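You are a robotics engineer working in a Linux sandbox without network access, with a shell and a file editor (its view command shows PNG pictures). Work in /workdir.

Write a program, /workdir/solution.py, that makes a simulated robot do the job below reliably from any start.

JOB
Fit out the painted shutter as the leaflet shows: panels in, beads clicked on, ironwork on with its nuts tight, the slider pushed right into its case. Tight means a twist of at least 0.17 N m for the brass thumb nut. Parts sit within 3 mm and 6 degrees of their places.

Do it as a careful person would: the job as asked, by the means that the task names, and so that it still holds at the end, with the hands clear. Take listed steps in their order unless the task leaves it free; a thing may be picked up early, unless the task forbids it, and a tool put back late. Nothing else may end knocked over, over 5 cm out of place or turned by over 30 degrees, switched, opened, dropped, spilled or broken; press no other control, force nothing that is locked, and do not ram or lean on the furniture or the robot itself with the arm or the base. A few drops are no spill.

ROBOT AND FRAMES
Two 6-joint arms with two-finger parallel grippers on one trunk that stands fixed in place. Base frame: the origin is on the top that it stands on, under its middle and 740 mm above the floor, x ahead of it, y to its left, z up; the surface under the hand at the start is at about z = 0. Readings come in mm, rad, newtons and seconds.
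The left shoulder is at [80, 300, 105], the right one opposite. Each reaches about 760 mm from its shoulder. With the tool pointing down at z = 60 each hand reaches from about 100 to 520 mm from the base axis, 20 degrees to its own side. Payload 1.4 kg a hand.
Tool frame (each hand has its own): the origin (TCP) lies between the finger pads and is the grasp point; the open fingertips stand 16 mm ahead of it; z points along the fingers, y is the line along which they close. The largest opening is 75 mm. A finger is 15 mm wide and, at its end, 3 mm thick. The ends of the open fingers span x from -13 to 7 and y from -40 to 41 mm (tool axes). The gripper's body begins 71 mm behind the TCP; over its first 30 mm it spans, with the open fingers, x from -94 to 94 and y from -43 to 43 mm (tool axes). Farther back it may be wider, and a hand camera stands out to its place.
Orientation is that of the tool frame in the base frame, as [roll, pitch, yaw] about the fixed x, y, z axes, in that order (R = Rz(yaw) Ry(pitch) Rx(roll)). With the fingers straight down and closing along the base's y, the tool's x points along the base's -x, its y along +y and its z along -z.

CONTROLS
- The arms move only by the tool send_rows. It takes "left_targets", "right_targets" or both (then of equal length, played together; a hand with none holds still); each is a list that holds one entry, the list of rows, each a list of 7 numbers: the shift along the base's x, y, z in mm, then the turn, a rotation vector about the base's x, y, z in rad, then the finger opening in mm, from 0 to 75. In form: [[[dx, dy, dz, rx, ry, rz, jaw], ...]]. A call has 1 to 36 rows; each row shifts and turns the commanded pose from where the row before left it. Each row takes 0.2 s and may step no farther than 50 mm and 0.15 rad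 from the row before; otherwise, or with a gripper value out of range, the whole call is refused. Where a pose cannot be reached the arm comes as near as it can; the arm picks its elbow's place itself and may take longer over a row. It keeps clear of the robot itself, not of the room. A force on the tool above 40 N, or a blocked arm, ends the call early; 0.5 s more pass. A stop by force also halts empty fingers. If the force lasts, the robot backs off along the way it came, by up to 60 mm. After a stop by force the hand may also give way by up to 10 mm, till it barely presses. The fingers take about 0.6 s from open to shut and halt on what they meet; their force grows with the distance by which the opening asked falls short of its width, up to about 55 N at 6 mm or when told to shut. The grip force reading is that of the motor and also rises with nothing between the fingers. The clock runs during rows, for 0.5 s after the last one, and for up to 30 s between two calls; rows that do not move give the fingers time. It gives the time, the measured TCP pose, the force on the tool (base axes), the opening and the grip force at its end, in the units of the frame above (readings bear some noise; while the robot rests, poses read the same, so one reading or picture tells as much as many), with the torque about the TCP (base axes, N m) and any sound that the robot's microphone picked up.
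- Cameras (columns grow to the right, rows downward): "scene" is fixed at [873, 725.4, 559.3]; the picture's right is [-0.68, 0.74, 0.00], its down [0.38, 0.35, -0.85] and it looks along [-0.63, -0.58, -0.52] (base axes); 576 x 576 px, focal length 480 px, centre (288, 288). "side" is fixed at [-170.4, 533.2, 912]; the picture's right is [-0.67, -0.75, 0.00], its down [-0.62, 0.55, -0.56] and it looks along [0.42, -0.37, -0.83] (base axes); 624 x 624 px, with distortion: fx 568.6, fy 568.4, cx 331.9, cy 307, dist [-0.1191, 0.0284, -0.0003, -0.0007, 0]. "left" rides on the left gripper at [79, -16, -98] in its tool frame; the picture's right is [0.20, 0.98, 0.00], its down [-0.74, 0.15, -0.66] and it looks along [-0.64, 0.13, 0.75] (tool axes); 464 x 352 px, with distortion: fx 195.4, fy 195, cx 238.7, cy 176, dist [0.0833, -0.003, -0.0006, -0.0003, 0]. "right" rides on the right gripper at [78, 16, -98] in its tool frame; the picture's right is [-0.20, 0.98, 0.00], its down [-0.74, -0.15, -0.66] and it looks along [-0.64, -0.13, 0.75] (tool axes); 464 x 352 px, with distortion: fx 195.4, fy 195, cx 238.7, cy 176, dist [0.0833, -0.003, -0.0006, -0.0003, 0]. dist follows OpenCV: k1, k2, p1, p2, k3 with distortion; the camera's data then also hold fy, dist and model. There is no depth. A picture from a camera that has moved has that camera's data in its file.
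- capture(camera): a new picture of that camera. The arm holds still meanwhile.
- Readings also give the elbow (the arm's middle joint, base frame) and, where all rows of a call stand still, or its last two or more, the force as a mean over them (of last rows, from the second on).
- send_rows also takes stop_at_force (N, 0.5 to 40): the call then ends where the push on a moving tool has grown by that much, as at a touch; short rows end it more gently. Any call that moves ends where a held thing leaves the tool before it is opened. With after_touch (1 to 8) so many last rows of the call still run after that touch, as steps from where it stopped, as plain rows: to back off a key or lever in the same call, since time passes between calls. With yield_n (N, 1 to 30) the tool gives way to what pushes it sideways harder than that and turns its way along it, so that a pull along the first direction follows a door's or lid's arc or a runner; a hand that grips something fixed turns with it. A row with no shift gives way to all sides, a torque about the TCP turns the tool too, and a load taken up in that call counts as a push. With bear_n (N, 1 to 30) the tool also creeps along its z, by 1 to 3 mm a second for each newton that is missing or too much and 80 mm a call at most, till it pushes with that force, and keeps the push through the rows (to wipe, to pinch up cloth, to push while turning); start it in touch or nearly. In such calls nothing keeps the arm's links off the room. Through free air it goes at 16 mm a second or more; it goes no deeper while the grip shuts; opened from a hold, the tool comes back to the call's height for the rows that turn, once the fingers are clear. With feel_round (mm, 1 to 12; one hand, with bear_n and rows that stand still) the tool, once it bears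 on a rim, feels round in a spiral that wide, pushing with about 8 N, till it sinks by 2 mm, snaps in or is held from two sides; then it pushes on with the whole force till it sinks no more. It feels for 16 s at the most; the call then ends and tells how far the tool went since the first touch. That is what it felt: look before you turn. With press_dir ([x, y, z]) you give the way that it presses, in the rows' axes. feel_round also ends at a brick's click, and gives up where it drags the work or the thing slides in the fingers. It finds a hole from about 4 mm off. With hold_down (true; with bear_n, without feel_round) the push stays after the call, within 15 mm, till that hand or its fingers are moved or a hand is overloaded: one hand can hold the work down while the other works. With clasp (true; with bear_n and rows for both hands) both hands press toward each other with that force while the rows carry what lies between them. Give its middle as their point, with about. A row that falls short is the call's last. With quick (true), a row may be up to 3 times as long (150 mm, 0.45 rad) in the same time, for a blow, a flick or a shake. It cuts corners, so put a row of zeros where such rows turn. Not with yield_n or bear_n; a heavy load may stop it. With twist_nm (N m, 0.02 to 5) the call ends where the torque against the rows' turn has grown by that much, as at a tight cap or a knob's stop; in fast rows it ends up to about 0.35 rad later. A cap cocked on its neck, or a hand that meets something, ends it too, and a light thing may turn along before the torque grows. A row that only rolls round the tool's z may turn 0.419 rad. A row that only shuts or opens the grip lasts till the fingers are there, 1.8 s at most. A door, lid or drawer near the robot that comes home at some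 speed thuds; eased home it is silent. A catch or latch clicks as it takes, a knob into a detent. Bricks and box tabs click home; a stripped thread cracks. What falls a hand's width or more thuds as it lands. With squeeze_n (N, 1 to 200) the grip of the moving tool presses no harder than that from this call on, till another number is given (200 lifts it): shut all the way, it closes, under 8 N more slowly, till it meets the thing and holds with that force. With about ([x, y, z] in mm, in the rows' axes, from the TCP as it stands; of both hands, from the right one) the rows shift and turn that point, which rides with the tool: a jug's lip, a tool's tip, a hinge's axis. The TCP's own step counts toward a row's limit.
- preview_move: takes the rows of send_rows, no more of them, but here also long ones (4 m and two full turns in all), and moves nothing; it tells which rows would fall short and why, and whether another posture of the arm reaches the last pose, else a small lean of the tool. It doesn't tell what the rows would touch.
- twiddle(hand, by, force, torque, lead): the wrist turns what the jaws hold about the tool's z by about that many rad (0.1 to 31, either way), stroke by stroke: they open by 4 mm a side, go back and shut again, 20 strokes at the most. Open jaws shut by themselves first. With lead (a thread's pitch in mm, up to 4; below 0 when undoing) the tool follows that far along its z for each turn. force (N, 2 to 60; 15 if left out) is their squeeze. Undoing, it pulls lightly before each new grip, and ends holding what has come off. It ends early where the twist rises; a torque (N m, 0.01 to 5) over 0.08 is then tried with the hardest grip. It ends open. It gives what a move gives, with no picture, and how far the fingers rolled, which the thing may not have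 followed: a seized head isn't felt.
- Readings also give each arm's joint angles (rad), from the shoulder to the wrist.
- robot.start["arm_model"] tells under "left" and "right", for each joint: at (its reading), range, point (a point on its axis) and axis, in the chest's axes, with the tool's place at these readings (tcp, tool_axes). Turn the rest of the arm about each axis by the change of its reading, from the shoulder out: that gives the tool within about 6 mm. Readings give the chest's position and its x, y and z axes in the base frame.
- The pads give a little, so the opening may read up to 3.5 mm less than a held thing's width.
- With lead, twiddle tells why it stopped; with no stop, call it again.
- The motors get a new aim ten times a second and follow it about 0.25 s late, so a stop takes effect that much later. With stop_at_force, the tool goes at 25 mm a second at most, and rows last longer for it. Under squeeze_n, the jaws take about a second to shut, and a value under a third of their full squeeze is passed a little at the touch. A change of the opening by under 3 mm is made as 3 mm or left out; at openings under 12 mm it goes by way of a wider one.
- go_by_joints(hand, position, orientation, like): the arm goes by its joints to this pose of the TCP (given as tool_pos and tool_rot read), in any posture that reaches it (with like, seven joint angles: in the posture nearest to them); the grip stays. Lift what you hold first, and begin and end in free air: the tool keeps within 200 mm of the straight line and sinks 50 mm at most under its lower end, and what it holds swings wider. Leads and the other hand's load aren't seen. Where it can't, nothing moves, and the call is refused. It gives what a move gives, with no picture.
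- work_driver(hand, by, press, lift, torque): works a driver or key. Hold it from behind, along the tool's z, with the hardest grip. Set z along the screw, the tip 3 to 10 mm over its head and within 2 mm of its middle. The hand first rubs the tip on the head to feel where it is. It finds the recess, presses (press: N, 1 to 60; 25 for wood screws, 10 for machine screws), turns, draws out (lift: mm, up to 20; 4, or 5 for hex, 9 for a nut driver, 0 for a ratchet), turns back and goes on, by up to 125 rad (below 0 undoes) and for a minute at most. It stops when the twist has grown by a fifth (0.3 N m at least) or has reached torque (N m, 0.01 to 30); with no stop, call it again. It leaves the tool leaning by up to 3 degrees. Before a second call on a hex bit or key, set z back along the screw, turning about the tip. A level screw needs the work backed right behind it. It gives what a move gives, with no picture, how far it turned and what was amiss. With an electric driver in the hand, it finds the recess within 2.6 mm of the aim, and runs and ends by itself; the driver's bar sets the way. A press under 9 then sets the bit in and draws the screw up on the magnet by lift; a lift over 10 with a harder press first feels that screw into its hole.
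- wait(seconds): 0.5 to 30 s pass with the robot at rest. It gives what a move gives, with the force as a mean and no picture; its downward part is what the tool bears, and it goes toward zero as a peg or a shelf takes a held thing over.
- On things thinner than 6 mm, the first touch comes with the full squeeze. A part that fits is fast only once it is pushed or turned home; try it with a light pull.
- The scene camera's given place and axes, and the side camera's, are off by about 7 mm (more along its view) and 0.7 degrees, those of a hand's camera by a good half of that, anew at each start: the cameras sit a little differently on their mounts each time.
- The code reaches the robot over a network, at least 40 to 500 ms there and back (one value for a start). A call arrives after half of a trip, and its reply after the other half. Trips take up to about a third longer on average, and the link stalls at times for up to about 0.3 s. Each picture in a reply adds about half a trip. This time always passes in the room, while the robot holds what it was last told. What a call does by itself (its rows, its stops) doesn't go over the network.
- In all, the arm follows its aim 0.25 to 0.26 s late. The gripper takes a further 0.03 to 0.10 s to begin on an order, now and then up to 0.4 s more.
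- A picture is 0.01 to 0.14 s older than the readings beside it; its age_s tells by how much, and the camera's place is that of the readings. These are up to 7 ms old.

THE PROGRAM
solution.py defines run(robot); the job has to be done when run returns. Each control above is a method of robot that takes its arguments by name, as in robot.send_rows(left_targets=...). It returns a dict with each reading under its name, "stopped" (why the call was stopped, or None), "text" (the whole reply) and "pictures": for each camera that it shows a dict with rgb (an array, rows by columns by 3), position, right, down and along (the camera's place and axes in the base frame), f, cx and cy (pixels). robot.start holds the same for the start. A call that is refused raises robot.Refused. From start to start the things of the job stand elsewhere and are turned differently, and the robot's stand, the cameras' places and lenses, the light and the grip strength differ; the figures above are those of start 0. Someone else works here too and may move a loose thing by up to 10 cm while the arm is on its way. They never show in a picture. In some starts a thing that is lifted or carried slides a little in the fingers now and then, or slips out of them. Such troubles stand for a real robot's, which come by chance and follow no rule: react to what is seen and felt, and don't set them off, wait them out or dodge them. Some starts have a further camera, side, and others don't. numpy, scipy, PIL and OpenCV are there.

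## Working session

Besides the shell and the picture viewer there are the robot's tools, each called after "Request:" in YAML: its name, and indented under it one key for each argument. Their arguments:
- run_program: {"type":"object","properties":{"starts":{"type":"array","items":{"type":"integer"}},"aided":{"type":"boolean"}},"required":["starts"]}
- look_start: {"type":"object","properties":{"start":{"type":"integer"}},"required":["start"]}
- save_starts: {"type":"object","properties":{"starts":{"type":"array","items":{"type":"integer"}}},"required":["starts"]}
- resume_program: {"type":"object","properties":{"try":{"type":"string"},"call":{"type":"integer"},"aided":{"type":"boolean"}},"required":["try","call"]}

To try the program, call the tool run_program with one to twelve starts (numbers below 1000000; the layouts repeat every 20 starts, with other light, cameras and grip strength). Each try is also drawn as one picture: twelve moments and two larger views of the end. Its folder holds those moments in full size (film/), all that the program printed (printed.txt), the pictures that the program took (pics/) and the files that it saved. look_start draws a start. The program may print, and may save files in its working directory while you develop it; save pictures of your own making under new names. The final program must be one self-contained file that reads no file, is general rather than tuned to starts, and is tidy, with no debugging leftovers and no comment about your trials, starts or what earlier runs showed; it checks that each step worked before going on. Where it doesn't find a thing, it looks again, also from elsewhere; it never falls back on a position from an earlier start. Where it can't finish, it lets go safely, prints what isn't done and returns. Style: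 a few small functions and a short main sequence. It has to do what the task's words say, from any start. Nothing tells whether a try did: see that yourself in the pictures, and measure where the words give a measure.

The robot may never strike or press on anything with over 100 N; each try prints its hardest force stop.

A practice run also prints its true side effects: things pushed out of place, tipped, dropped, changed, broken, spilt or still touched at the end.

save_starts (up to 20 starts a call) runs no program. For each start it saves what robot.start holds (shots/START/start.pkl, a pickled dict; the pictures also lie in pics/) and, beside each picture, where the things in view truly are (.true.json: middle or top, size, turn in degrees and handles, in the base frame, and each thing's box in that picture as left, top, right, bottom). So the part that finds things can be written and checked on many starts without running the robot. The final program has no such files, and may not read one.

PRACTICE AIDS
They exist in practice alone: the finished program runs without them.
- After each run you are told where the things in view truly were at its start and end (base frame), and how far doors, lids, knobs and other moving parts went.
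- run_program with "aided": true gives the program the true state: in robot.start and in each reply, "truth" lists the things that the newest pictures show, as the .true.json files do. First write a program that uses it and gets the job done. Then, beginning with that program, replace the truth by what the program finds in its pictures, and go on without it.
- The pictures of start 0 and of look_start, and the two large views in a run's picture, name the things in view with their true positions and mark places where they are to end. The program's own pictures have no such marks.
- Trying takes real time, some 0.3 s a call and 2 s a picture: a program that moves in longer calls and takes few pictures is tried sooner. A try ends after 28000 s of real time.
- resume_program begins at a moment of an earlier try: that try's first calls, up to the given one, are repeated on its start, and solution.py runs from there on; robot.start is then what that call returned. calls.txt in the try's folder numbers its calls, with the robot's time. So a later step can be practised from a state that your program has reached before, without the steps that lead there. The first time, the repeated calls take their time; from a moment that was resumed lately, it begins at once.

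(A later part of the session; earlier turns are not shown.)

```bash
cd /workdir && cat src/b_vision.py
```

```text
# ---------------------------------------------------------------- pictures


def tint(rgb):
    """Colours in the terms of COLOURS."""
    v = np.log(np.maximum(rgb, 0) + 8)
    return np.stack([.45 * v.mean(-1), v[..., 0] - v[..., 1], v[..., 2] - v[..., 1]], -1)


class View:
    """A picture with its lens, its camera's pose and a mask of the pixels that show the room."""

    def __init__(self, picture):
        self.rgb = picture["rgb"].astype(np.float32)
        self.focal = np.array([picture["f"], picture.get("fy", picture["f"])])
        self.centre = np.array([picture["cx"], picture["cy"]]) - .5
        self.lens = np.array(picture.get("dist", np.zeros(5)))
        self.pose = shift(*picture["position"])
        axes = np.array([picture["right"], picture["down"], picture["along"]]).T
        self.pose[:3, :3] = Rotation.from_matrix(axes).as_matrix()
        self.free = np.zeros(self.rgb.shape[:2], bool)
        self.free[2:-2, 2:-2] = True

    def pixels(self, points):
        """Where points, given in the camera's axes, are seen."""
        x, y = (np.clip(points[..., i] / np.maximum(points[..., 2], 1), -2, 2) for i in (0, 1))
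        r, k = x * x + y * y, self.lens
        scale = 1 + r * (k[0] + k[1] * r)
        return self.centre + self.focal * np.stack([x * scale + 2 * k[2] * x * y + k[3] * (r + 2 * x * x),
                                                    y * scale + 2 * k[3] * x * y + k[2] * (r + 2 * y * y)], -1)

    def normals(self, points, tangents):
        """Normals of edges in the picture, and the pixels that these edges move per mm along each axis."""
        normal = unit(self.pixels(points + .1 * unit(tangents)) - self.pixels(points))[:, ::-1] * (1, -1)
        moves = [((self.pixels(points + d) - self.pixels(points - d)) * normal).sum(1) for d in np.eye(3) / 2]
        return normal, np.stack(moves, 1)

    def shows(self, pixels):
        i = np.rint(pixels).astype(int)
        return self.free[i[..., 1].clip(0, self.free.shape[0] - 1), i[..., 0].clip(0, self.free.shape[1] - 1)]

    def without(self, parts, material):
        """A copy that does not show what these parts have of a material."""
        view, known = copy.copy(self), np.zeros(self.free.shape, np.uint8)
        for part in parts:
            for corners, m in part.shape.solids:
                points = carry(inv(self.pose) @ part.pose, corners)
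                if m == material and points[:, 2].min() > 20:
                    cv2.fillConvexPoly(known, cv2.convexHull(np.rint(self.pixels(points)).astype(np.int32)), 1)
        view.free = self.free & (cv2.dilate(known, np.ones((3, 3))) == 0)
        return view

    def colours(self, pixels):
        u = pixels.astype(np.float32)
        return cv2.remap(self.rgb, u[..., 0], u[..., 1], cv2.INTER_CUBIC, borderMode=cv2.BORDER_REPLICATE)


def cast(scene, rays):
    """First hits of rays from the camera in a scene of (shape, pose in the camera's axes)."""
    depth, material, normal = np.full(len(rays), 1e9), np.full(len(rays), ANY), np.zeros_like(rays)
    for shape, pose in scene:
        some = np.flatnonzero(norm(np.cross(unit(rays), pose[:3, 3]), axis=1) < shape.radius)
        if len(some):
            t, m, n = shape.hit(inv(pose)[:3, 3], rays[some] @ pose[:3, :3])
            nearer = t < depth[some]
            some = some[nearer]
            depth[some], material[some], normal[some] = t[nearer], m[nearer], n[nearer] @ pose[:3, :3].T
    return depth, material, normal


def edge_points(shape, eye, focal):
    """Points with tangents, about 3 pixels apart, on the edges and hole rims that face the eye."""
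    front = (shape.planes[:, :3] @ eye + shape.planes[:, 3] > 0)[shape.faces]
    sharp = shape.planes[shape.faces, :3].prod(1).sum(1) < .6
    a, b = shape.ends[(front[:, 0] != front[:, 1]) | (front[:, 0] & sharp)].transpose(1, 0, 2)
    sight = (a + b) / 2 - eye
    counts = np.ceil(norm(np.cross(b - a, unit(sight)), axis=1) * focal / norm(sight, axis=1) / 3)
    counts = counts.astype(int).clip(1, 150)
    edge = np.repeat(np.arange(len(counts)), counts)
    t = (np.arange(len(edge)) - (np.cumsum(counts) - counts)[edge] + .5) / counts[edge]
    points, tangents = [a[edge] + (b - a)[edge] * t[:, None]], [(b - a)[edge]]
    for x, y, radius in shape.holes:
        sight = eye - (x, y, 0)
        if focal * (2 * radius * sight[2] - PLATE * norm(sight[:2])) / (sight @ sight) < 3.5:
            continue
        angle = np.arctan2(eye[1] - y, eye[0] - x) + np.radians(range(-75, 76, 25))
        out = np.c_[np.cos(angle), np.sin(angle), 0 * angle]
        points.append(radius * out + (x, y, PLATE))
        tangents.append(np.cross(out, (0, 0, 1)))
    return np.vstack(points), np.vstack(tangents), np.arange(sum(map(len, points))) >= len(edge)


def outline(view, shape, pose, scene, creases):
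    """Visible points of a shape's edges, in the camera's axes.

    Each comes with its normal, its moves, the materials on both sides and its flank: 0 or 1 at the ends, else 2.
    """
    points, tangents, rim = edge_points(shape, inv(pose)[:3, 3], view.focal[0])
    flank = np.where(rim | (abs(tangents[:, 0]) > abs(tangents[:, 1])), 2, points[:, 0] > 0)
    points, tangents = carry(pose, points), tangents @ pose[:3, :3].T
    keep = view.shows(view.pixels(points)) & (points[:, 2] > 20)
    points, tangents, rim, flank = points[keep], tangents[keep], rim[keep], flank[keep]
    normal, moves = view.normals(points, tangents)
    aside = .5 * moves / np.maximum((moves ** 2).sum(1, keepdims=True), 1e-9)
    (t0, m0, n0), (t1, m1, n1) = cast(scene, points - aside), cast(scene, points + aside)
    hidden_by = (1 - np.maximum(t0, t1)) * norm(points, axis=1)
    keep = (hidden_by < 2.5) & (rim | (m0 != m1) | (abs(t0 - t1) > .04) | creases & ((n0 * n1).sum(1) < .6))
    sides = np.where(rim[:, None], ANY, np.c_[m0, m1])
    return points[keep], normal[keep], moves[keep], sides[keep], flank[keep]


def find_edges(view, pixels, normal, sides, reach):
    """Offset along each normal to the edge that best parts the expected materials, and its merit."""
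    if not len(pixels):
        return np.zeros(0), np.zeros(0)
    steps = np.arange(-reach - 2.5, reach + 2.6, .5)
    line, along = pixels[:, None] + steps[:, None] * normal[:, None], normal[:, None, ::-1] * (1, -1)
    rgb = sum(view.colours(line + k * along) for k in (-1, 0, 1)) / 3
    slope = norm(rgb[:, 2:] - rgb[:, :-2], axis=-1)
    slope = (slope[:, :-2] + 2 * slope[:, 1:-1] + slope[:, 2:]) / 4
    before, here, after = slope[:, 2:-4], slope[:, 3:-3], slope[:, 4:-2]
    colour, steps = tint(rgb), steps[5:-5]
    change, due = colour[:, 9:-1] - colour[:, 1:-9], (COLOURS[sides[:, 1]] - COLOURS[sides[:, 0]])[:, None]
    size, vague = norm(change, axis=-1), np.isin(sides, (ANY, STEEL))
    merit = (unit(change) * unit(due)).sum(-1) * (.6 * ramp(size, 0, .12) + .4 * ramp(size, 0, .4))
    for k, seen in enumerate((colour[:, 1:-9], colour[:, 9:-1])):
        off = norm((seen - COLOURS[sides[:, k], None])[..., 1:], axis=-1)
        merit *= np.exp(-(off / np.where(sides[:, k, None] == BRASS, 1.4, .7)) ** 2)
    plain = np.where((sides == BRASS).sum(1, keepdims=True) == 1, .22, .4) * ramp(size, 0, .15)
    merit = np.where(vague.any(1)[:, None], .7 * ramp(size, 0, .25), np.maximum(merit, plain))
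    merit = np.where((sides == (ANY, BLACK)).all(1)[:, None], ramp(change[..., 0], 0, -.25), merit)
    merit *= (here >= before) & (here > after) & view.shows(line[:, 5:-5])
    merit *= ramp(here, 1, 5)
    best = np.arange(len(pixels)), (merit * np.exp(-.4 * (steps / reach) ** 2)).argmax(1)
    fine = .25 * (before - after)[best] / np.minimum((before - 2 * here + after)[best], -1e-6)
    return steps[best[1]] + fine.clip(-.5, .5), np.where(merit[best] > .2, merit[best], 0)


def edge_terms(view, shape, pose, scene, reach, creases=False):
    """Normal equations for a small move of a shape in the camera's axes; per flank, points that fit and all points."""
    points, normal, moves, sides, flank = outline(view, shape, pose, scene, creases)
    offset, merit = find_edges(view, view.pixels(points), normal, sides, reach)
    jacobian = np.c_[moves, np.cross(points, moves)]
    weight = merit / (1 + (offset / max(reach / 3, .7)) ** 2) * np.where((sides == BENCH).any(1), .3, 1)
    agreement = ramp(merit, 0, .45) * np.exp(-(offset / 1.5) ** 2)
    telling = np.where((sides[:, 0] != sides[:, 1]) | (sides[:, 0] == ANY), 1, .25)
    tally = np.array([np.bincount(flank, agreement * telling, 3), np.bincount(flank, telling, 3)])
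    return jacobian.T @ (jacobian * weight[:, None]), jacobian.T @ (weight * offset), tally


def adjoint(T):
    """Turns a small move in T's own axes into one in the axes that T is given in."""
    R = T[:3, :3]
    return np.block([[R, np.cross(T[:3, 3], R.T).T], [np.zeros((3, 3)), R]])


def scene_of(view, parts):
    back = inv(view.pose)
    return [(SHUTTER, back)] + [(p.shape, back @ p.pose) for p in parts]


def fit_camera(view, expected, doubt, parts, reaches):
    """Refines a camera's pose by the edges of the shutter and of the fitted parts.

    Returns its new covariance and the share of the shutter's edges that fit.
    """
    prior, known = inv(doubt), [0] + [i + 1 for i, p in enumerate(parts) if p.fitted]
    for reach in reaches:
        scene = scene_of(view, parts)
        hs, bs, tallies = zip(*(edge_terms(view, *scene[i], scene, reach) for i in known))
        doubt = inv(prior + sum(hs))
        view.pose = view.pose @ from_vector(-doubt @ (sum(bs) + prior @ to_vector(inv(expected) @ view.pose)))
    return doubt, tallies[0][0].sum() / (tallies[0][1].sum() + 20)


def fit_part(views, part, others, doubt, reaches=(8, 5, 3, 2, 2), about=None):
    """Refines a part's pose by its edges and scores it. Its doubt is about its own origin, or about another pose."""
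    first = part.pose
    axes = adjoint(inv(shift(*first[:3, 3]) if about is None else about) @ first)
    prior = axes.T @ np.diag(doubt ** -2.) @ axes
    for reach in reaches:
        H, g, tally = prior.copy(), -prior @ to_vector(inv(first) @ part.pose), 0
        for view in views:
            scene = scene_of(view, others + [part])
            h, b, counts = edge_terms(view, *scene[-1], scene, reach, True)
            link = adjoint(scene[-1][1])
            H, g, tally = H + link.T @ h @ link, g + link.T @ b, tally + counts
        part.pose = part.pose @ from_vector(np.linalg.solve(H, g))
    good, count = tally
    part.score = good.sum() / (count.sum() + 3) * ((good + .5) / (count + .5))[:2].min() ** .5
    part.whole = count[:2].min() > 1.5
    return part


# ---------------------------------------------------------------- finding things


def likeness(colour, material):
    """From 0 to 1: how much each colour looks like the material."""
    light, red, blue = np.moveaxis(colour, -1, 0)
    if material == TEAL:
        return ramp(red, 0, -.2)
    if material == RED:
        return ramp(red, .25, .4) * ramp(blue, -.55, -.45)
    if material == ORANGE:
        return ramp(red, .3, .45) * ramp(blue, -.25, -.4)
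    if material == BRASS:
        return ramp(blue, -.5, -.75) * ramp(red, .62, .5)
    if material == STEEL:    # it mirrors the room, so it is known only by standing out
        around = cv2.medianBlur((colour * 60 + 80).clip(0, 255).astype(np.uint8), 21)
        return ramp(norm(colour - (around - 79.5) / 60, axis=-1), .06, .2)
    return ramp(blue, -.22, -.13) * ramp(abs(red - .05), .25, .15) * ramp(light, 2.2, 2.05)


def top_view(view, middle, half, z, cell):
    """Colours of a square of the level z from above, where they are seen, and the square's corner."""
    corner = np.subtract(middle, half)
    xs, ys = (corner[i] + np.arange(0, 2 * half, cell) for i in (0, 1))
    grid = np.stack([*np.meshgrid(xs, ys), np.full((len(ys), len(xs)), z)], -1)
    pixels = view.pixels(carry(inv(view.pose), grid))
    return tint(view.colours(pixels)), view.shows(pixels), corner


def stencil(solids, degrees, cell, rim):
    """+1 inside the plans of solids turned by an angle, -1 in a band around them, each summing to one."""
    half = int((norm(np.vstack(solids)[:, :2], axis=1).max() + rim) / cell + 2)
    x = np.arange(-half, half + 1) * cell
    hulls = [ConvexHull(carry(spot(0, 0, 0, degrees), corners)[:, :2]).equations for corners in solids]
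    gap = np.min([np.max([a * x + b * x[:, None] + c for a, b, c in hull], 0) for hull in hulls], 0)
    inside, band = gap < .5, (gap > rim / 3) & (gap < rim)
    return (inside / inside.sum() - band / band.sum()).astype(np.float32)


def best_matches(layers, angles, cell, rim, least, most):
    """Peaks (score, x, y, degrees) of the match between top views and their solids, best first."""
    scores = np.array([np.min([cv2.filter2D(image.astype(np.float32), -1, stencil(solids, a, cell, rim),
                                            borderType=cv2.BORDER_CONSTANT) for image, solids in layers], 0)
                       for a in angles])
    best = cv2.GaussianBlur(scores.max(0), (0, 0), 1)
    peaks = np.argwhere((best > least) & (best >= cv2.dilate(best, np.ones((13, 13)))))
    return sorted(((best[r, c], c * cell, r * cell, angles[scores[:, r, c].argmax()]) for r, c in peaks))[::-1][:most]


def shutter_match(views, middle, half, angles):
    """The pose of the red frame that best explains the views."""
    image = 0
    for view in views:
        colour, seen, corner = top_view(view, middle, half, TOP, 3)
        red = likeness(colour, RED)
        image = image + seen * (red - (1 - red) * ramp(colour[..., 2], -.2, -.3) * ramp(colour[..., 0], 1.9, 2.1))
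    found = best_matches([(image, [corners for corners, _ in SHUTTER.solids[:5]])], angles, 3, 24, 0, 1)
    _, x, y, degrees = found[0] if found else (0, half, half, 0)
    return spot(corner[0] + x, corner[1] + y, 0, degrees)


def ground(points, parts=()):
    """Heights of what lies uppermost at some points."""
    eye = np.r_[points[:, :2].mean(0), 5000]
    scene = [(SHUTTER, shift(*-eye))] + [(p.shape, shift(*-eye) @ p.pose) for p in parts]
    return (1 - cast(scene, points * (1, 1, 0) - eye)[0].clip(max=1)) * eye[2]


def resting(shape, pose, parts):
    """The poses in which a shape may rest about there: level, and aslant where it lies across an edge."""
    middle, skin = carry(pose, shape.middle), carry(pose, shape.skin)
    under = ground(skin, parts)
    poses = [shift(0, 0, np.median(under) - skin[:, 2].min() + shape.corners[:, 2].min()) @ pose]
    if np.ptp(under) > 2:
        lift, a, b = linprog([1, 0, 0], -np.c_[np.ones(len(skin)), (skin - middle)[:, :2]], skin[:, 2] - under,
                             bounds=[(None, None), (-.5, .5), (-.5, .5)]).x
        poses.append(shift(*middle) @ from_vector([0, 0, lift, *np.arctan([b, -a]), 0]) @ shift(*-middle) @ pose)
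    return poses


def on_sight_line(view, seen, kind, degrees, roll, parts):
    """Resting poses of a part, so turned and rolled, whose middle the camera sees where it sees a point."""
    shape, sight = SHAPES[kind], view.pose[:3, 3] - seen
    for level in (5, 25, 45):
        pose = spot(0, 0, level, degrees) @ laid(kind, roll)
        middle = carry(pose, shape.middle)
        pose = shift(*seen + sight * (middle - seen)[2] / sight[2] - middle) @ pose
        for guess in resting(shape, pose, parts):
            higher = carry(guess, shape.middle)[2] - middle[2]
            if abs(higher) < 11:
                yield shift(*sight[:2] * higher / sight[2], 0) @ guess


def inside_score(views, part):
    """From 0 to 1: whether the part's body has its colour and enough of it is in view."""
    mix, score = np.random.default_rng(0), 1.
    for material in set(part.shape.materials) - {STEEL, ANY}:
        points = np.vstack([mix.dirichlet(np.full(len(corners), 1.5 / len(corners)), 60) @ corners
                            for corners, m in part.shape.solids if m == material])
        pixels = [view.pixels(carry(inv(view.pose) @ part.pose, points)) for view in views]
        seen = np.array([view.shows(u) for view, u in zip(views, pixels)])
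        like = np.array([likeness(tint(view.colours(u[None])[0]), material) for view, u in zip(views, pixels)])
        score *= ramp(seen.mean(1).max(), .1, .4) * ramp((like * seen).sum() / (seen.sum() + 1), .1, .6)
    return score


def refit(views, kind, pose, others):
    """A part that lies about there, fitted and scored. Only several views can tell its height and its slant."""
    part = Part(kind, pose)
    doubt = spread((8, 8, .4), (.3, .3, 8)) if part.level() else spread((8, 8, 2), (5, 5, 8))
    fit_part(views, part, others, doubt, (5, 3, 3, 2, 2) if kind == "nut" else (8, 5, 3, 2, 2))
    if len(views) > 1:
        fit_part(views, part, others, spread(2, 3), (5, 3, 2, 2))
    part.score *= inside_score(views, part)
    return part


def examine(views, kind, pose, others):
    """The part that best fits the views, of those that lie about there in any of the ways that look much alike."""
    ways = {"hinge": [(degrees, 0) for degrees in (0, 90, 180, 270)], "case": [(0, 0), (180, 0)],
            "long bead": [(0, 0), (0, 90)], "short bead": [(0, 0), (0, 90)],
            "nut": [(0, 0), (0, 180)] + list(itertools.product(range(0, 360, 20), (62, 90)))}
    found, seen = [Part(kind, pose)], carry(pose, SHAPES[kind].middle)
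    far = norm(views[0].pose[:3, 3] - seen) > 290
    for degrees, roll in ways.get(kind, [(0, stance(kind, pose))]):
        found += [refit(views, kind, guess, others)
                  for guess in on_sight_line(views[0], seen, kind, heading(pose) + degrees, roll, others)]
        if kind == "nut" and len(views) == 1 and (far or not .2 < max(p.score for p in found) < .68):
            break
    return max(found, key=lambda p: p.score * (1 if p.pose[2, 2] > .998 else .93))


def plan_layers(view, kind, roll, middle, half, fitted):
    """For each material of a part: how much the view from above looks like it, and the part's low solids of it."""
    layers = []
    for material in set(SHAPES[kind].materials) - {ANY}:
        solids = [carry(laid(kind, roll), corners) for corners, m in SHAPES[kind].solids if m == material]
        height = solids[0][:, 2].mean()
        colour, seen, _ = top_view(view.without(fitted, material), middle, half, BOARD + height + 1, 2)
        layers.append((likeness(colour, material) * seen, [c for c in solids if c[:, 2].mean() < height + 12]))
    return layers


def detect(view, kind, middle, half, fitted):
    """Loose parts of one kind that the view shows in a square, best first."""
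    found = []
    for roll in (0, *ROLLS[kind]) if kind in ("handle", "slider") else [0]:
        layers = plan_layers(view, kind, roll, middle, half, fitted)
        angles = range(0, 1 if kind == "nut" else 180 if kind in TWO_WAY and not roll else 360, 6)
        if min(image.sum() for image, _ in layers) > 20:
            poses = [spot(middle[0] - half + x, middle[1] - half + y, BOARD, degrees) @ laid(kind, roll)
                     for _, x, y, degrees in best_matches(layers, angles, 2, 12, .25, 3 if roll else 6)]
            found += [examine([view], kind, pose, fitted) for pose in poses if pose[0, 3] < 300]
    return sorted((p for p in found if p.pose[0, 3] < 260), key=lambda p: -p.score)
```

```bash
cd /workdir && cat src/c_arm.py src/d_plan.py
```

```text
# ---------------------------------------------------------------- arms

DOWN = np.diag([-1., 1, -1, 1])                        # the tool with its fingers straight down
FLANGE = shift(-44, 0, -166.25) @ DOWN                 # the tool as seen from the wrist
LOW = np.array([-2.4, -1.5, -1.0, -3.05, -1.5, -2.04])
HIGH = np.array([2.4, 2.0, 1.45, -.05, 1.5, 2.04])
# The left hand's finger outlines as its camera sees them, each from its root outside over the tip to the inside.
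FINGERS = np.array([[[5.3, -25.7, -59.5], [5.4, -25.6, -54.7], [5.3, -8.1, -12.7], [4.9, -3.5, 14.1],
                     [4.6, -.8, 16.3], [-11.4, -.4, 9.3], [-50.5, -2.8, -35.5]],
                    [[3.3, 24.5, -65.6], [5.0, 22.6, -49.4], [5.3, 6.9, -12.4], [5.1, 2.0, 15.3],
                     [3.9, 0, 16.0], [-6.6, -1.5, 12.4], [-49.4, 1.7, -32.4]]])
# Errors of an arm: its foot, joint zeros, sag, the tool's seat, and what holds near the last look alone.
ERRORS = np.r_[spread((20, 20, 5), (1, 1, 3.5)), np.radians([2.5] * 4 + [5] + [.8] * 5), spread(1, .3), spread(.8, .2)]
LOCAL = slice(22, 28)


def forward(a):
    """The tool's pose, from the arm's foot, at joint angles a."""
    return (turn(2, a[0]) @ shift(20, 0, 105) @ turn(1, a[1]) @ shift(0, 0, 264) @ turn(1, a[2]) @ shift(245, 0, 60)
            @ turn(1, a[3]) @ shift(0, 0, -74) @ turn(0, a[4]) @ turn(2, a[5]) @ FLANGE)


def inverse(tool):
    """Joint angles for tool poses given from the arm's foot; out of reach the elbow is past its limit."""
    x, y, up, _ = np.moveaxis(tool @ inv(FLANGE), (-2, -1), (0, 1))
    swing, forearm = np.arctan2(y[3], x[3]), np.hypot(245, 60)
    out, aside = np.cos(swing) * x + np.sin(swing) * y, np.cos(swing) * y - np.sin(swing) * x
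    pitch = np.arctan2(out[2], up[2])
    r, z = out[3] - 20 + 74 * np.sin(pitch), up[3] - 105 + 74 * np.cos(pitch)
    bend = np.arccos(np.clip((r * r + z * z - 264 ** 2 - forearm ** 2) / (2 * 264 * forearm), -1, 1))
    shoulder = np.arctan2(r, z) - np.arctan2(forearm * np.sin(bend), 264 + forearm * np.cos(bend))
    elbow = bend - np.arctan2(245, 60)
    return np.stack([swing, shoulder, elbow, pitch - shoulder - elbow, -np.arcsin(np.clip(aside[2], -1, 1)),
                     np.arctan2(aside[0], aside[1])], -1)


def slack(a):
    """How far, in rad, joint angles are from their nearest limit."""
    return np.minimum(a - LOW, HIGH - a).min(-1)


def joint_path(corners, step=.12):
    """Joint angles in even steps from the first corner through the others."""
    path = []
    for a, b in zip(corners, corners[1:]):
        count = int(max(np.abs(b - a).max() / step, norm(forward(a)[:3, 3] - forward(b)[:3, 3]) / (290 * step))) + 1
        path += [a + (b - a) * (k + 1) / count for k in range(count)]
    return path


def between(A, B, t):
    T = shift(*(A[:3, 3] + t * (B[:3, 3] - A[:3, 3])))
    T[:3, :3] = A[:3, :3] @ from_vector(t * to_vector(inv(A) @ B))[:3, :3]
    return T


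class Arm:
    """One arm with its hand camera. Its methods take and give true poses, in shutter axes."""

    def __init__(self, robot, name):
        self.robot, self.name, self.side = robot, name, 1 if name == "left" else -1
        self.foot = shift(60, 300 * self.side, 0)           # in the robot's axes
        self.stand = self.foot                              # in shutter axes, once the shutter is found
        self.errors, self.doubt = np.zeros(len(ERRORS)), np.diag(ERRORS ** 2)
        self.reply, self.jaw, self.heard = robot.start, 75., ""
        self.held = self.grasp = self.taken = None          # the part in the hand, the grip and its first pose there
        self.lost = None                                    # the kind and the last pose of a part that slipped out
        self.looked_from = self.reading()
        self.mount = self.given_mount = inv(self.foot @ self.reading()) @ View(robot.start["pictures"][name]).pose

    def read(self, what):
        return self.reply[f"{self.name}_{what}"]

    def reading(self):
        T = shift(*self.read("tool_pos"))
        T[:3, :3] = Rotation.from_euler("xyz", self.read("tool_rot")).as_matrix()
        return inv(self.foot) @ T

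    def true(self, reading, errors=None):
        """Where the tool is when it reads so."""
        e, a = self.errors if errors is None else errors, inverse(reading)
        upper, fore, hand = np.sin(a[1]), np.cos(a[1] + a[2]), np.sin(a[1:4].sum())
        sag = [0, e[11] * upper + e[12] * fore, e[13] * fore, e[14] * hand, e[15] * np.sin(a[4]), 0]
        bent = forward(a + np.r_[0, e[6:11]] + sag) @ inv(forward(a)) @ reading
        return self.stand @ from_vector(e[:6]) @ bent @ from_vector(e[16:22] + e[LOCAL])

    def tool(self):
        return self.true(self.reading())

    def aim(self, goal):
        """The reading at which the tool is at the goal."""
        reading = inv(self.stand @ from_vector(self.errors[:6])) @ goal
        for _ in range(3):
            reading = reading @ inv(self.true(reading)) @ goal
        return reading

    def call(self, control, **arguments):
        try:
            self.reply = getattr(self.robot, control)(**arguments)
        except self.robot.Refused as refusal:
            raise Trouble(f"a move was refused: {refusal}")
        self.heard += str(self.reply.get("heard", ""))
        if self.held and self.read("gripper_width") < self.grasp.width - 6:
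            self.held, self.lost = None, (self.held.kind, self.tool() @ self.held.pose)
            raise Trouble("it slipped out of the fingers")
        return self.reply

    def play(self, readings, jaw=None, rest=0, **options):
        """Moves on through these readings, filling in rows where they lie far apart. Returns why it stopped early."""
        self.jaw = self.jaw if jaw is None else float(min(jaw, 75))
        poses = [self.reading()]
        for goal in readings:
            step, start = to_vector(inv(poses[-1]) @ goal), poses[-1]
            count = int(max(norm(step[:3]) / 40, norm(step[3:]) / (.4 if options.get("quick") else .14))) + 1
            poses += [between(start, goal, (k + 1) / count) for k in range(count)]
        poses += poses[-1:] * rest
        rows = [[*map(float, B[:3, 3] - A[:3, 3]), *map(float, to_vector(B @ inv(A))[3:].round(9)), self.jaw]
                for A, B in zip(poses, poses[1:])]
        for first in range(0, len(rows), 36):
            if self.call("send_rows", **{self.name + "_targets": [rows[first:first + 36]]}, **options)["stopped"]:
                break
        return self.reply["stopped"]

    def angles(self, goals):
        """Roughly, the joint readings at which the tool is at the goals."""
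        return inverse(inv(self.stand @ from_vector(self.errors[:6])) @ goals) - np.r_[0, self.errors[6:11]]

    def leaned(self, goal):
        """The goal, leaned outward as little as brings it within reach."""
        x, y = goal[:2, 3] - self.stand[:2, 3]
        pivot = spot(*goal[:3, 3], np.degrees(np.arctan2(y, x)))
        choices = np.array([pivot @ turn(1, -lean) @ inv(pivot) @ goal for lean in np.arange(0, .9, .02)])
        return choices[slack(self.angles(choices)).clip(max=.03).argmax()]

    def move(self, goal, **options):
        return self.play([self.aim(goal)], **options)

    def grip(self, opening):
        self.play([], opening, rest=1)
        return self.read("gripper_width")

    def press(self, way, newtons, **options):
        """Bears on something in a direction."""
        way = unit((self.aim(shift(*10 * way) @ self.tool()) - self.reading())[:3, 3])
        self.play([], rest=6, bear_n=newtons, press_dir=way.tolist(), **options)

    def settle(self, goal, within=.7, tries=5):
        """Creeps up to a goal in free air, against the joints' friction."""
        for _ in range(tries):
            if apart(self.tool(), goal) < within or self.move(goal, rest=1):
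                break

    def fingers(self, width):
        return (FINGERS + np.array([[[0, -width / 2, 0]], [[0, width / 2, 0]]])) * (1, self.side, 1)

    def capture(self):
        """A picture that knows the arm's reading and the hand's opening."""
        view = View(self.robot.capture(camera=self.name)["pictures"][self.name])
        view.reading, view.width = inv(self.foot) @ view.pose @ inv(self.given_mount), self.read("gripper_width")
        return view

    def mask_hand(self, view):
        hand = np.zeros(view.free.shape, np.uint8)
        for u in view.pixels(carry(inv(self.mount), self.fingers(view.width))):
            cv2.fillPoly(hand, [np.rint(np.vstack([u, (u[-1, 0], 400), (u[0, 0], 400)])).astype(np.int32)], 1)
        hand[int(u[-1, 1]) - 15:] = 1
        view.free &= cv2.dilate(hand, np.ones((7, 7))) == 0

    def calibrate_mount(self, views):
        """Finds the camera's true place on the hand from the open fingers' outlines."""
        ends = self.fingers(75)
        edge = np.repeat(range(6), (6, 25, 14, 1, 4, 25))
        t = np.concatenate([(np.arange(n) + .5) / n for n in np.bincount(edge)])[:, None]
        points = (ends[:, edge] * (1 - t) + ends[:, edge + 1] * t).reshape(-1, 3)
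        tangents = ((ends[:, edge + 1] - ends[:, edge]) * np.array([-1, 1])[:, None, None] * self.side).reshape(-1, 3)
        sides, prior = np.tile((ANY, BLACK), (len(points), 1)), np.diag(spread((3, 3, 6), .4) ** -2)

        def seen(d):
            back = inv(self.given_mount @ from_vector(d))
            return carry(back, points), *views[0].normals(carry(back, points), tangents @ back[:3, :3].T)

        def contrast(d):
            there, normal, _ = seen(d)
            pixels = views[0].pixels(there) + np.array([-3, 3])[:, None, None] * normal
            return sum(-np.diff(tint(view.colours(pixels))[..., 0], axis=0).clip(-.2, 0).mean() for view in views)

        d = max((np.r_[xyz, 0, 0, 0.] for xyz in box(range(-9, 10, 3), range(-9, 10, 3), range(-20, 21, 4))), key=contrast)
        for reach in (8, 6, 4, 3, 2, 2):
            there, normal, moves = seen(d)
            jacobian, H, g = -np.c_[moves, np.cross(there, moves)], prior.copy(), -prior @ d
            for view in views:
                offset, merit = find_edges(view, view.pixels(there), normal, sides, reach)
                weight = 4 / len(views) * merit / (1 + (4 * offset / reach) ** 2)
                H += jacobian.T @ (jacobian * weight[:, None])
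                g += jacobian.T @ (weight * offset)
            d = d + np.linalg.solve(H, g)
        self.mount = self.given_mount @ from_vector(d)

    def expect(self, view):
        """Sets the view's pose by the arm's model; what was local to the last look fades with distance."""
        keep = .9 * np.exp(-norm(to_vector(inv(self.looked_from) @ view.reading) * (1, 1, 1, 200, 200, 200)) / 60)
        self.errors[LOCAL] *= keep
        self.doubt[LOCAL] *= keep
        self.doubt[:, LOCAL] *= keep
        self.doubt[LOCAL, LOCAL] += np.diag(ERRORS[LOCAL] ** 2) * (1 - keep ** 2)
        self.looked_from = view.reading
        view.pose = self.true(view.reading) @ self.mount
        return view.pose

    def learn(self, view, parts, rough=False):
        """Fits a view and folds the camera pose that it shows into the arm's errors, as a Kalman filter.

        While the model is still rough, the fit starts from many poses. Returns how well the view fits.
        """
        expected = self.expect(view)
        jacobian = np.array([to_vector(inv(expected) @ self.true(view.reading, self.errors + d) @ self.mount)
                             for d in np.eye(len(ERRORS)) * 1e-5]).T / 1e-5
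        before, starts, fits = jacobian @ self.doubt @ jacobian.T, [expected], []
        if rough:
            starts += [inv(shutter_match([view], (0, 0), 330, range(-14, 15, 2))) @ expected]
            starts += [start @ from_vector(d) for d in np.random.default_rng(0).multivariate_normal(np.zeros(6), before, 8)
                       for start in starts]
        for view.pose in starts:
            after, agreement = fit_camera(view, expected, before, parts, (14, 10, 7) * rough + (8, 5, 3, 2, 2))
            miss = to_vector(inv(expected) @ view.pose)
            fits.append((agreement - .06 * bool(fits) - miss @ inv(before) @ miss / 400, after, view.pose))
            if fits[-1][0] > .62:
                break
        agreement, after, view.pose = max(fits, key=lambda fit: fit[0])
        gain, errors = self.doubt @ jacobian.T @ inv(before), self.errors
        for _ in range(3):
            miss = to_vector(inv(self.true(view.reading) @ self.mount) @ view.pose)
            self.errors = errors + gain @ (miss + jacobian @ (self.errors - errors))
        self.doubt = self.doubt - gain @ (before - after) @ gain.T
        return agreement

    def calibrate(self, views, order):
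        """Fits the arm's model afresh to views of the shutter, taken in this order. Tells whether they agree."""
        self.errors, self.doubt = np.zeros(len(ERRORS)), np.diag(ERRORS ** 2)
        self.calibrate_mount(views)
        for view in views:
            self.mask_hand(view)
        agreements = [self.learn(views[k], [], rough=True) for k in order]
        say(" ".join("%.2f" % a for a in agreements), self.errors[:3], np.degrees(self.errors[3:11]))
        return min(agreements[:2]) > .5


# ---------------------------------------------------------------- planning

# The leaflet on its stand behind the board, and the wall at the bench's end.
ROOM = Shape([(np.vstack([box((240, 440), (-245, 245), [0]), box([340], (-245, 245), [290])]), ANY),
              (box((-900, 900), (-900, -765), (0, 900)), ANY)])
# The arms' feet and the camera mast, in the robot's axes.
TRUNK = Shape([(rod((60, y, 0), (60, y, 170), 48), ANY) for y in (300, -300)]
              + [(box((25, 97), (y - 102, y + 102), (0, 8)), ANY) for y in (300, -300)]
              + [(rod((0, 0, 0), (0, 0, 55), 55), ANY), (rod((0, 0, 0), (0, 0, 600), 25), ANY)])

RELAY = 2.5      # the cost of setting a part down on its way
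SLIDE = 122      # how far outside its place the slider starts
# A part that is let go this many degrees from a stance topples into it.
LEAN = {"long bead": 30, "short bead": 30, "handle": 28, "nut": 14, "slider": 13}


class Grip:
    """A way to hold a part: the pads' place, the tool's turn and tilt when the part is rolled so, and the width held."""

    def __init__(self, point, roll, degrees, tilt, width, cost):
        self.pose = (shift(*point) @ turn(0, -np.radians(roll)) @ spot(0, 0, 0, degrees) @ turn(1, -np.radians(tilt))
                     @ DOWN @ shift(0, 0, -9))
        self.width, self.opening, self.cost = width, width + 12, cost + (tilt / (50 if roll else 30)) ** 2


def grips(point, turns, width, cost=0., tilts=range(-20, 41, 5), roll=0):
    return [Grip(point, roll, degrees, tilt, width, cost) for degrees in turns for tilt in tilts]


ALONG, ACROSS, WIDE = (0, 180), (90, 270), range(-45, 46, 5)
# A bead that lies on its side or its back is taken by the very fingertips, to be toppled.
BEAD_GRIPS = (grips((0, 0, 10.5), ALONG, 18) + grips((0, 9.5, 7), ALONG, 14, roll=90)
              + grips((0, -9.5, 7), ALONG, 14, roll=-90) + grips((0, 0, -1), ALONG, 18, roll=180))
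GRIPS = {"panel": grips((0, 0, 20), ALONG, 40) + grips((0, 0, 20), ACROSS, 60, .3),
         "long bead": BEAD_GRIPS,
         "short bead": BEAD_GRIPS,
         "hinge": grips((0, 29.6, 12), ALONG, 15) + grips((0, 29.6, 11), ACROSS, 51, .3),
         "case": grips((5, 0, 14), ALONG, 17),
         "handle": (grips((0, 0, 33), ALONG, 10) + grips((28, 0, 30), ALONG, 10, 1) + grips((-28, 0, 30), ALONG, 10, 1)
                    + grips((0, 3, 36.3), ALONG, 10, roll=102)),
         "nut": (grips((0, 0, 15), range(0, 360, 20), 24, tilts=(0, 10, 20, 30))
                 + grips((0, 1, 13.8), ACROSS, 24, tilts=WIDE, roll=90)
                 + grips((0, 0, 9), ACROSS, 24, tilts=WIDE, roll=180)
                 + grips((0, 0, 9), (0, 30, 60, 120, 150, 180, 210, 240, 300, 330), 24, tilts=[0], roll=180)),
         "slider": (grips((-41.5, 0, 28), range(0, 360, 30), 15.5, tilts=(0, 10, 20, 30))
                    + grips((-41.5, 2, 26.5), ACROSS, 15.5, tilts=WIDE, roll=82)
                    + grips((-41.5, -2, 26.5), ACROSS, 15.5, tilts=WIDE, roll=-82))}


def hand_points(opening):
    """Points (x, y, z, radius) that cover the fingers, the hand, its camera and the wrist, in tool axes."""
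    levels = ((13, -6, 3), (7, -12, 4.5), (0, -20, 6), (-12, -31, 8), (-30, -48, 15), (-52, -55, 25))
    points = [(x, s * (opening / 2 + t), z, 0) for z, back, thick in levels for x in np.linspace(5, back, 3)
              for t in (0, thick) for s in (1, -1)]
    points += [(x, y, -81, 10) for x in (-84, -56, -28, 0) for y in (-45, 0, 45)]
    return np.array(points + [(79, 16, -98, 20), (79, -16, -98, 20), (-44, 0, -130, 45)])


def clearance(arm, tool, opening, parts, load=None):
    """Least distance of the hand, the wrist and a part in the hand from all else."""
    hand = hand_points(opening)
    wrist = tool @ inv(FLANGE) @ turn(2, -arm.angles(tool)[5])
    points = np.vstack([carry(tool, hand[:, :3]), carry(wrist, [(55, 0, 0), (0, 0, 74)])])
    radii = np.r_[hand[:, 3], 50, 50]
    if load:
        points = np.vstack([points, carry(tool @ load.pose, load.shape.skin)])
        radii = np.r_[radii, np.zeros(len(load.shape.skin))]
    things = [(SHUTTER, np.eye(4)), (ROOM, np.eye(4)), (TRUNK, arm.stand @ inv(arm.foot))]
    things += [(p.shape, p.pose) for p in parts if norm(p.pose[:3, 3] - tool[:3, 3]) < p.shape.radius + 130]
    return min((shape.distance(carry(inv(pose), points)) - radii).min() for shape, pose in things)


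def reach_cost(arm, tools):
    """0 where tool poses, and those a little above them, are well within reach; more toward its limits."""
    spare = np.minimum(slack(arm.angles(tools)), slack(arm.angles(shift(0, 0, 20) @ tools)))
    return np.where(spare > .015, 2 * ramp(spare, .15, .015) ** 2, np.inf)


def room_cost(arm, tool, grip, parts):
    gap = clearance(arm, shift(0, 0, 6) @ tool, grip.opening, parts)
    return 4 * ramp(gap, 6, 0) + 20 * ramp(gap, 0, -10)


def cheapest(choices, extra):
    """The least (cost, choice) of such pairs after a dearer reckoning adds extra(*choice) to each."""
    best = np.inf, None
    for cost, choice in sorted(choices, key=lambda pair: pair[0]):
        if cost >= best[0]:
            break
        best = min(best, (cost + extra(*choice), choice), key=lambda pair: pair[0])
    return best


def stroke(arm, place, parts):
    """The longest run of tool poses, turning clockwise, along which a hand can turn a nut on its stud."""
    radial = np.degrees(np.arctan2(*(place - arm.stand)[1::-1, 3]))
    runs = [[]]
    for degrees in range(140, -141, -7):
        upright = spot(*place[:3, 3], radial + degrees) @ shift(0, 0, 3) @ GRIPS["nut"][0].pose
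        tool = arm.leaned(upright)
        if apart(tool, upright) < 3.5 and slack(arm.angles(tool)) > .02 and clearance(arm, tool, 34, parts) > 1:
            runs[-1].append(tool)
        else:
            runs.append([])
    return max(runs, key=len)


def transfer(arms, kind, source, places, parts, final=False):
    """The cheapest way (cost, (arm, grip, pose)) for one hand to bring a part from a pose to one of some places."""
    steep = -.2 if not final else -.99 if kind == "nut" else -.7
    ways = [g for g in GRIPS[kind] if source[2] @ g.pose[:, 2] < -.65 and abs(source[2] @ g.pose[:, 1]) < .5
            and places[0][2] @ g.pose[:, 2] < steep]
    poses, choices = np.array([g.pose for g in ways]), []
    for arm in arms if ways else []:
        take = reach_cost(arm, source @ poses) + [g.cost for g in ways]
        if take.min() == np.inf:
            continue
        run = stroke(arm, places[0], parts) if final and kind == "nut" else []
        for pose in places:
            cost = take + reach_cost(arm, pose @ poses)
            if final and kind == "slider":
                cost += reach_cost(arm, pose @ shift(SLIDE, 0, 0) @ poses)
            if final and kind == "nut":    # it goes on early in a stroke, and the longer that is the better
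                step = (pose @ poses)[:, :3, 1] @ np.array([t[:3, 1] for t in run]).reshape(-1, 3).T
                cost += np.where(step > .997, 14 / (len(run) - np.arange(len(run))), np.inf).min(1, initial=np.inf)
            choices += [(c, (arm, g, pose)) for c, g in zip(cost, ways) if c < np.inf]
    return cheapest(choices, lambda arm, g, pose: sum(room_cost(arm, p @ g.pose, g, parts) for p in (source, pose)))


def free_spots(arm, kind, roll, parts, margin=2):
    """Level places, clear of all else, where a part can lie in a stance."""
    corners = carry(laid(kind, roll), SHAPES[kind].corners)
    low, high = corners.min(0) - margin, corners.max(0) + margin
    sole = box(*(np.linspace(low[i], high[i], int((high[i] - low[i]) / 7) + 2) for i in (0, 1)), [3])
    things = [(p.shape, p.pose) for p in parts] + [(TRUNK, arm.stand @ inv(arm.foot))]
    for x, y in itertools.product((-215, -185, -90, 0, 90, 180), range(-400, 401, 40)):
        z = ground(np.array([[x, y, 0.]]))[0]
        for degrees in [0] if kind == "nut" else range(0, 180, 45):
            above = carry(spot(x, y, z, degrees), sole)
            if (SHUTTER.distance(above - (0, 0, 4)).max() < 0 and SHUTTER.distance(above).min() > 1.5
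                    and all(thing.distance(carry(inv(there), above)).min() > 12 for thing, there in things)):
                yield from (spot(x, y, z, degrees + more) for more in range(0, 360, 45 if kind == "nut" else 180))


def toppling(kind, roll):
    """The next stance on the way to upright, and the roll at which the part is let go to fall into it."""
    toward = 90 if roll == 180 else 0
    return toward, toward + np.sign(roll) * LEAN.get(kind, 0)


def plan(arms, part, place, parts):
    """The next move (cost, (arm, grip, pose)) for a part: to its place, or first to a spot on the way there."""
    kind, roll, others = part.kind, stance(part.kind, part.pose), [p for p in parts if p is not part]

    def onward(ground_pose, lying):
        source = ground_pose @ laid(kind, lying)
        if lying:
            return RELAY + transfer(arms, kind, source, [ground_pose @ laid(kind, toppling(kind, lying)[1])], others)[0]
        return transfer(arms, kind, source, variants(kind, place), others, True)[0]

    best = transfer(arms, kind, part.pose, variants(kind, place), others, True)
    for lying, held_at in [toppling(kind, roll)] + [(roll, roll)] * bool(roll):
        moves = []
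        for pose in free_spots(arms[0], kind, lying, others, 8 if roll else 2) if best[0] > RELAY * (1 + bool(lying)) else []:
            cost, move = transfer(arms, kind, part.pose, [pose @ laid(kind, held_at)], others)
            way = sum(norm((pose - end)[:2, 3]) for end in (part.pose, place))
            moves.append((cost + RELAY + way / 1000, (move, pose)))
        cost, choice = cheapest(moves, lambda _, pose: onward(pose, lying))
        if cost < best[0]:
            best = cost, choice[0]
    return best
```

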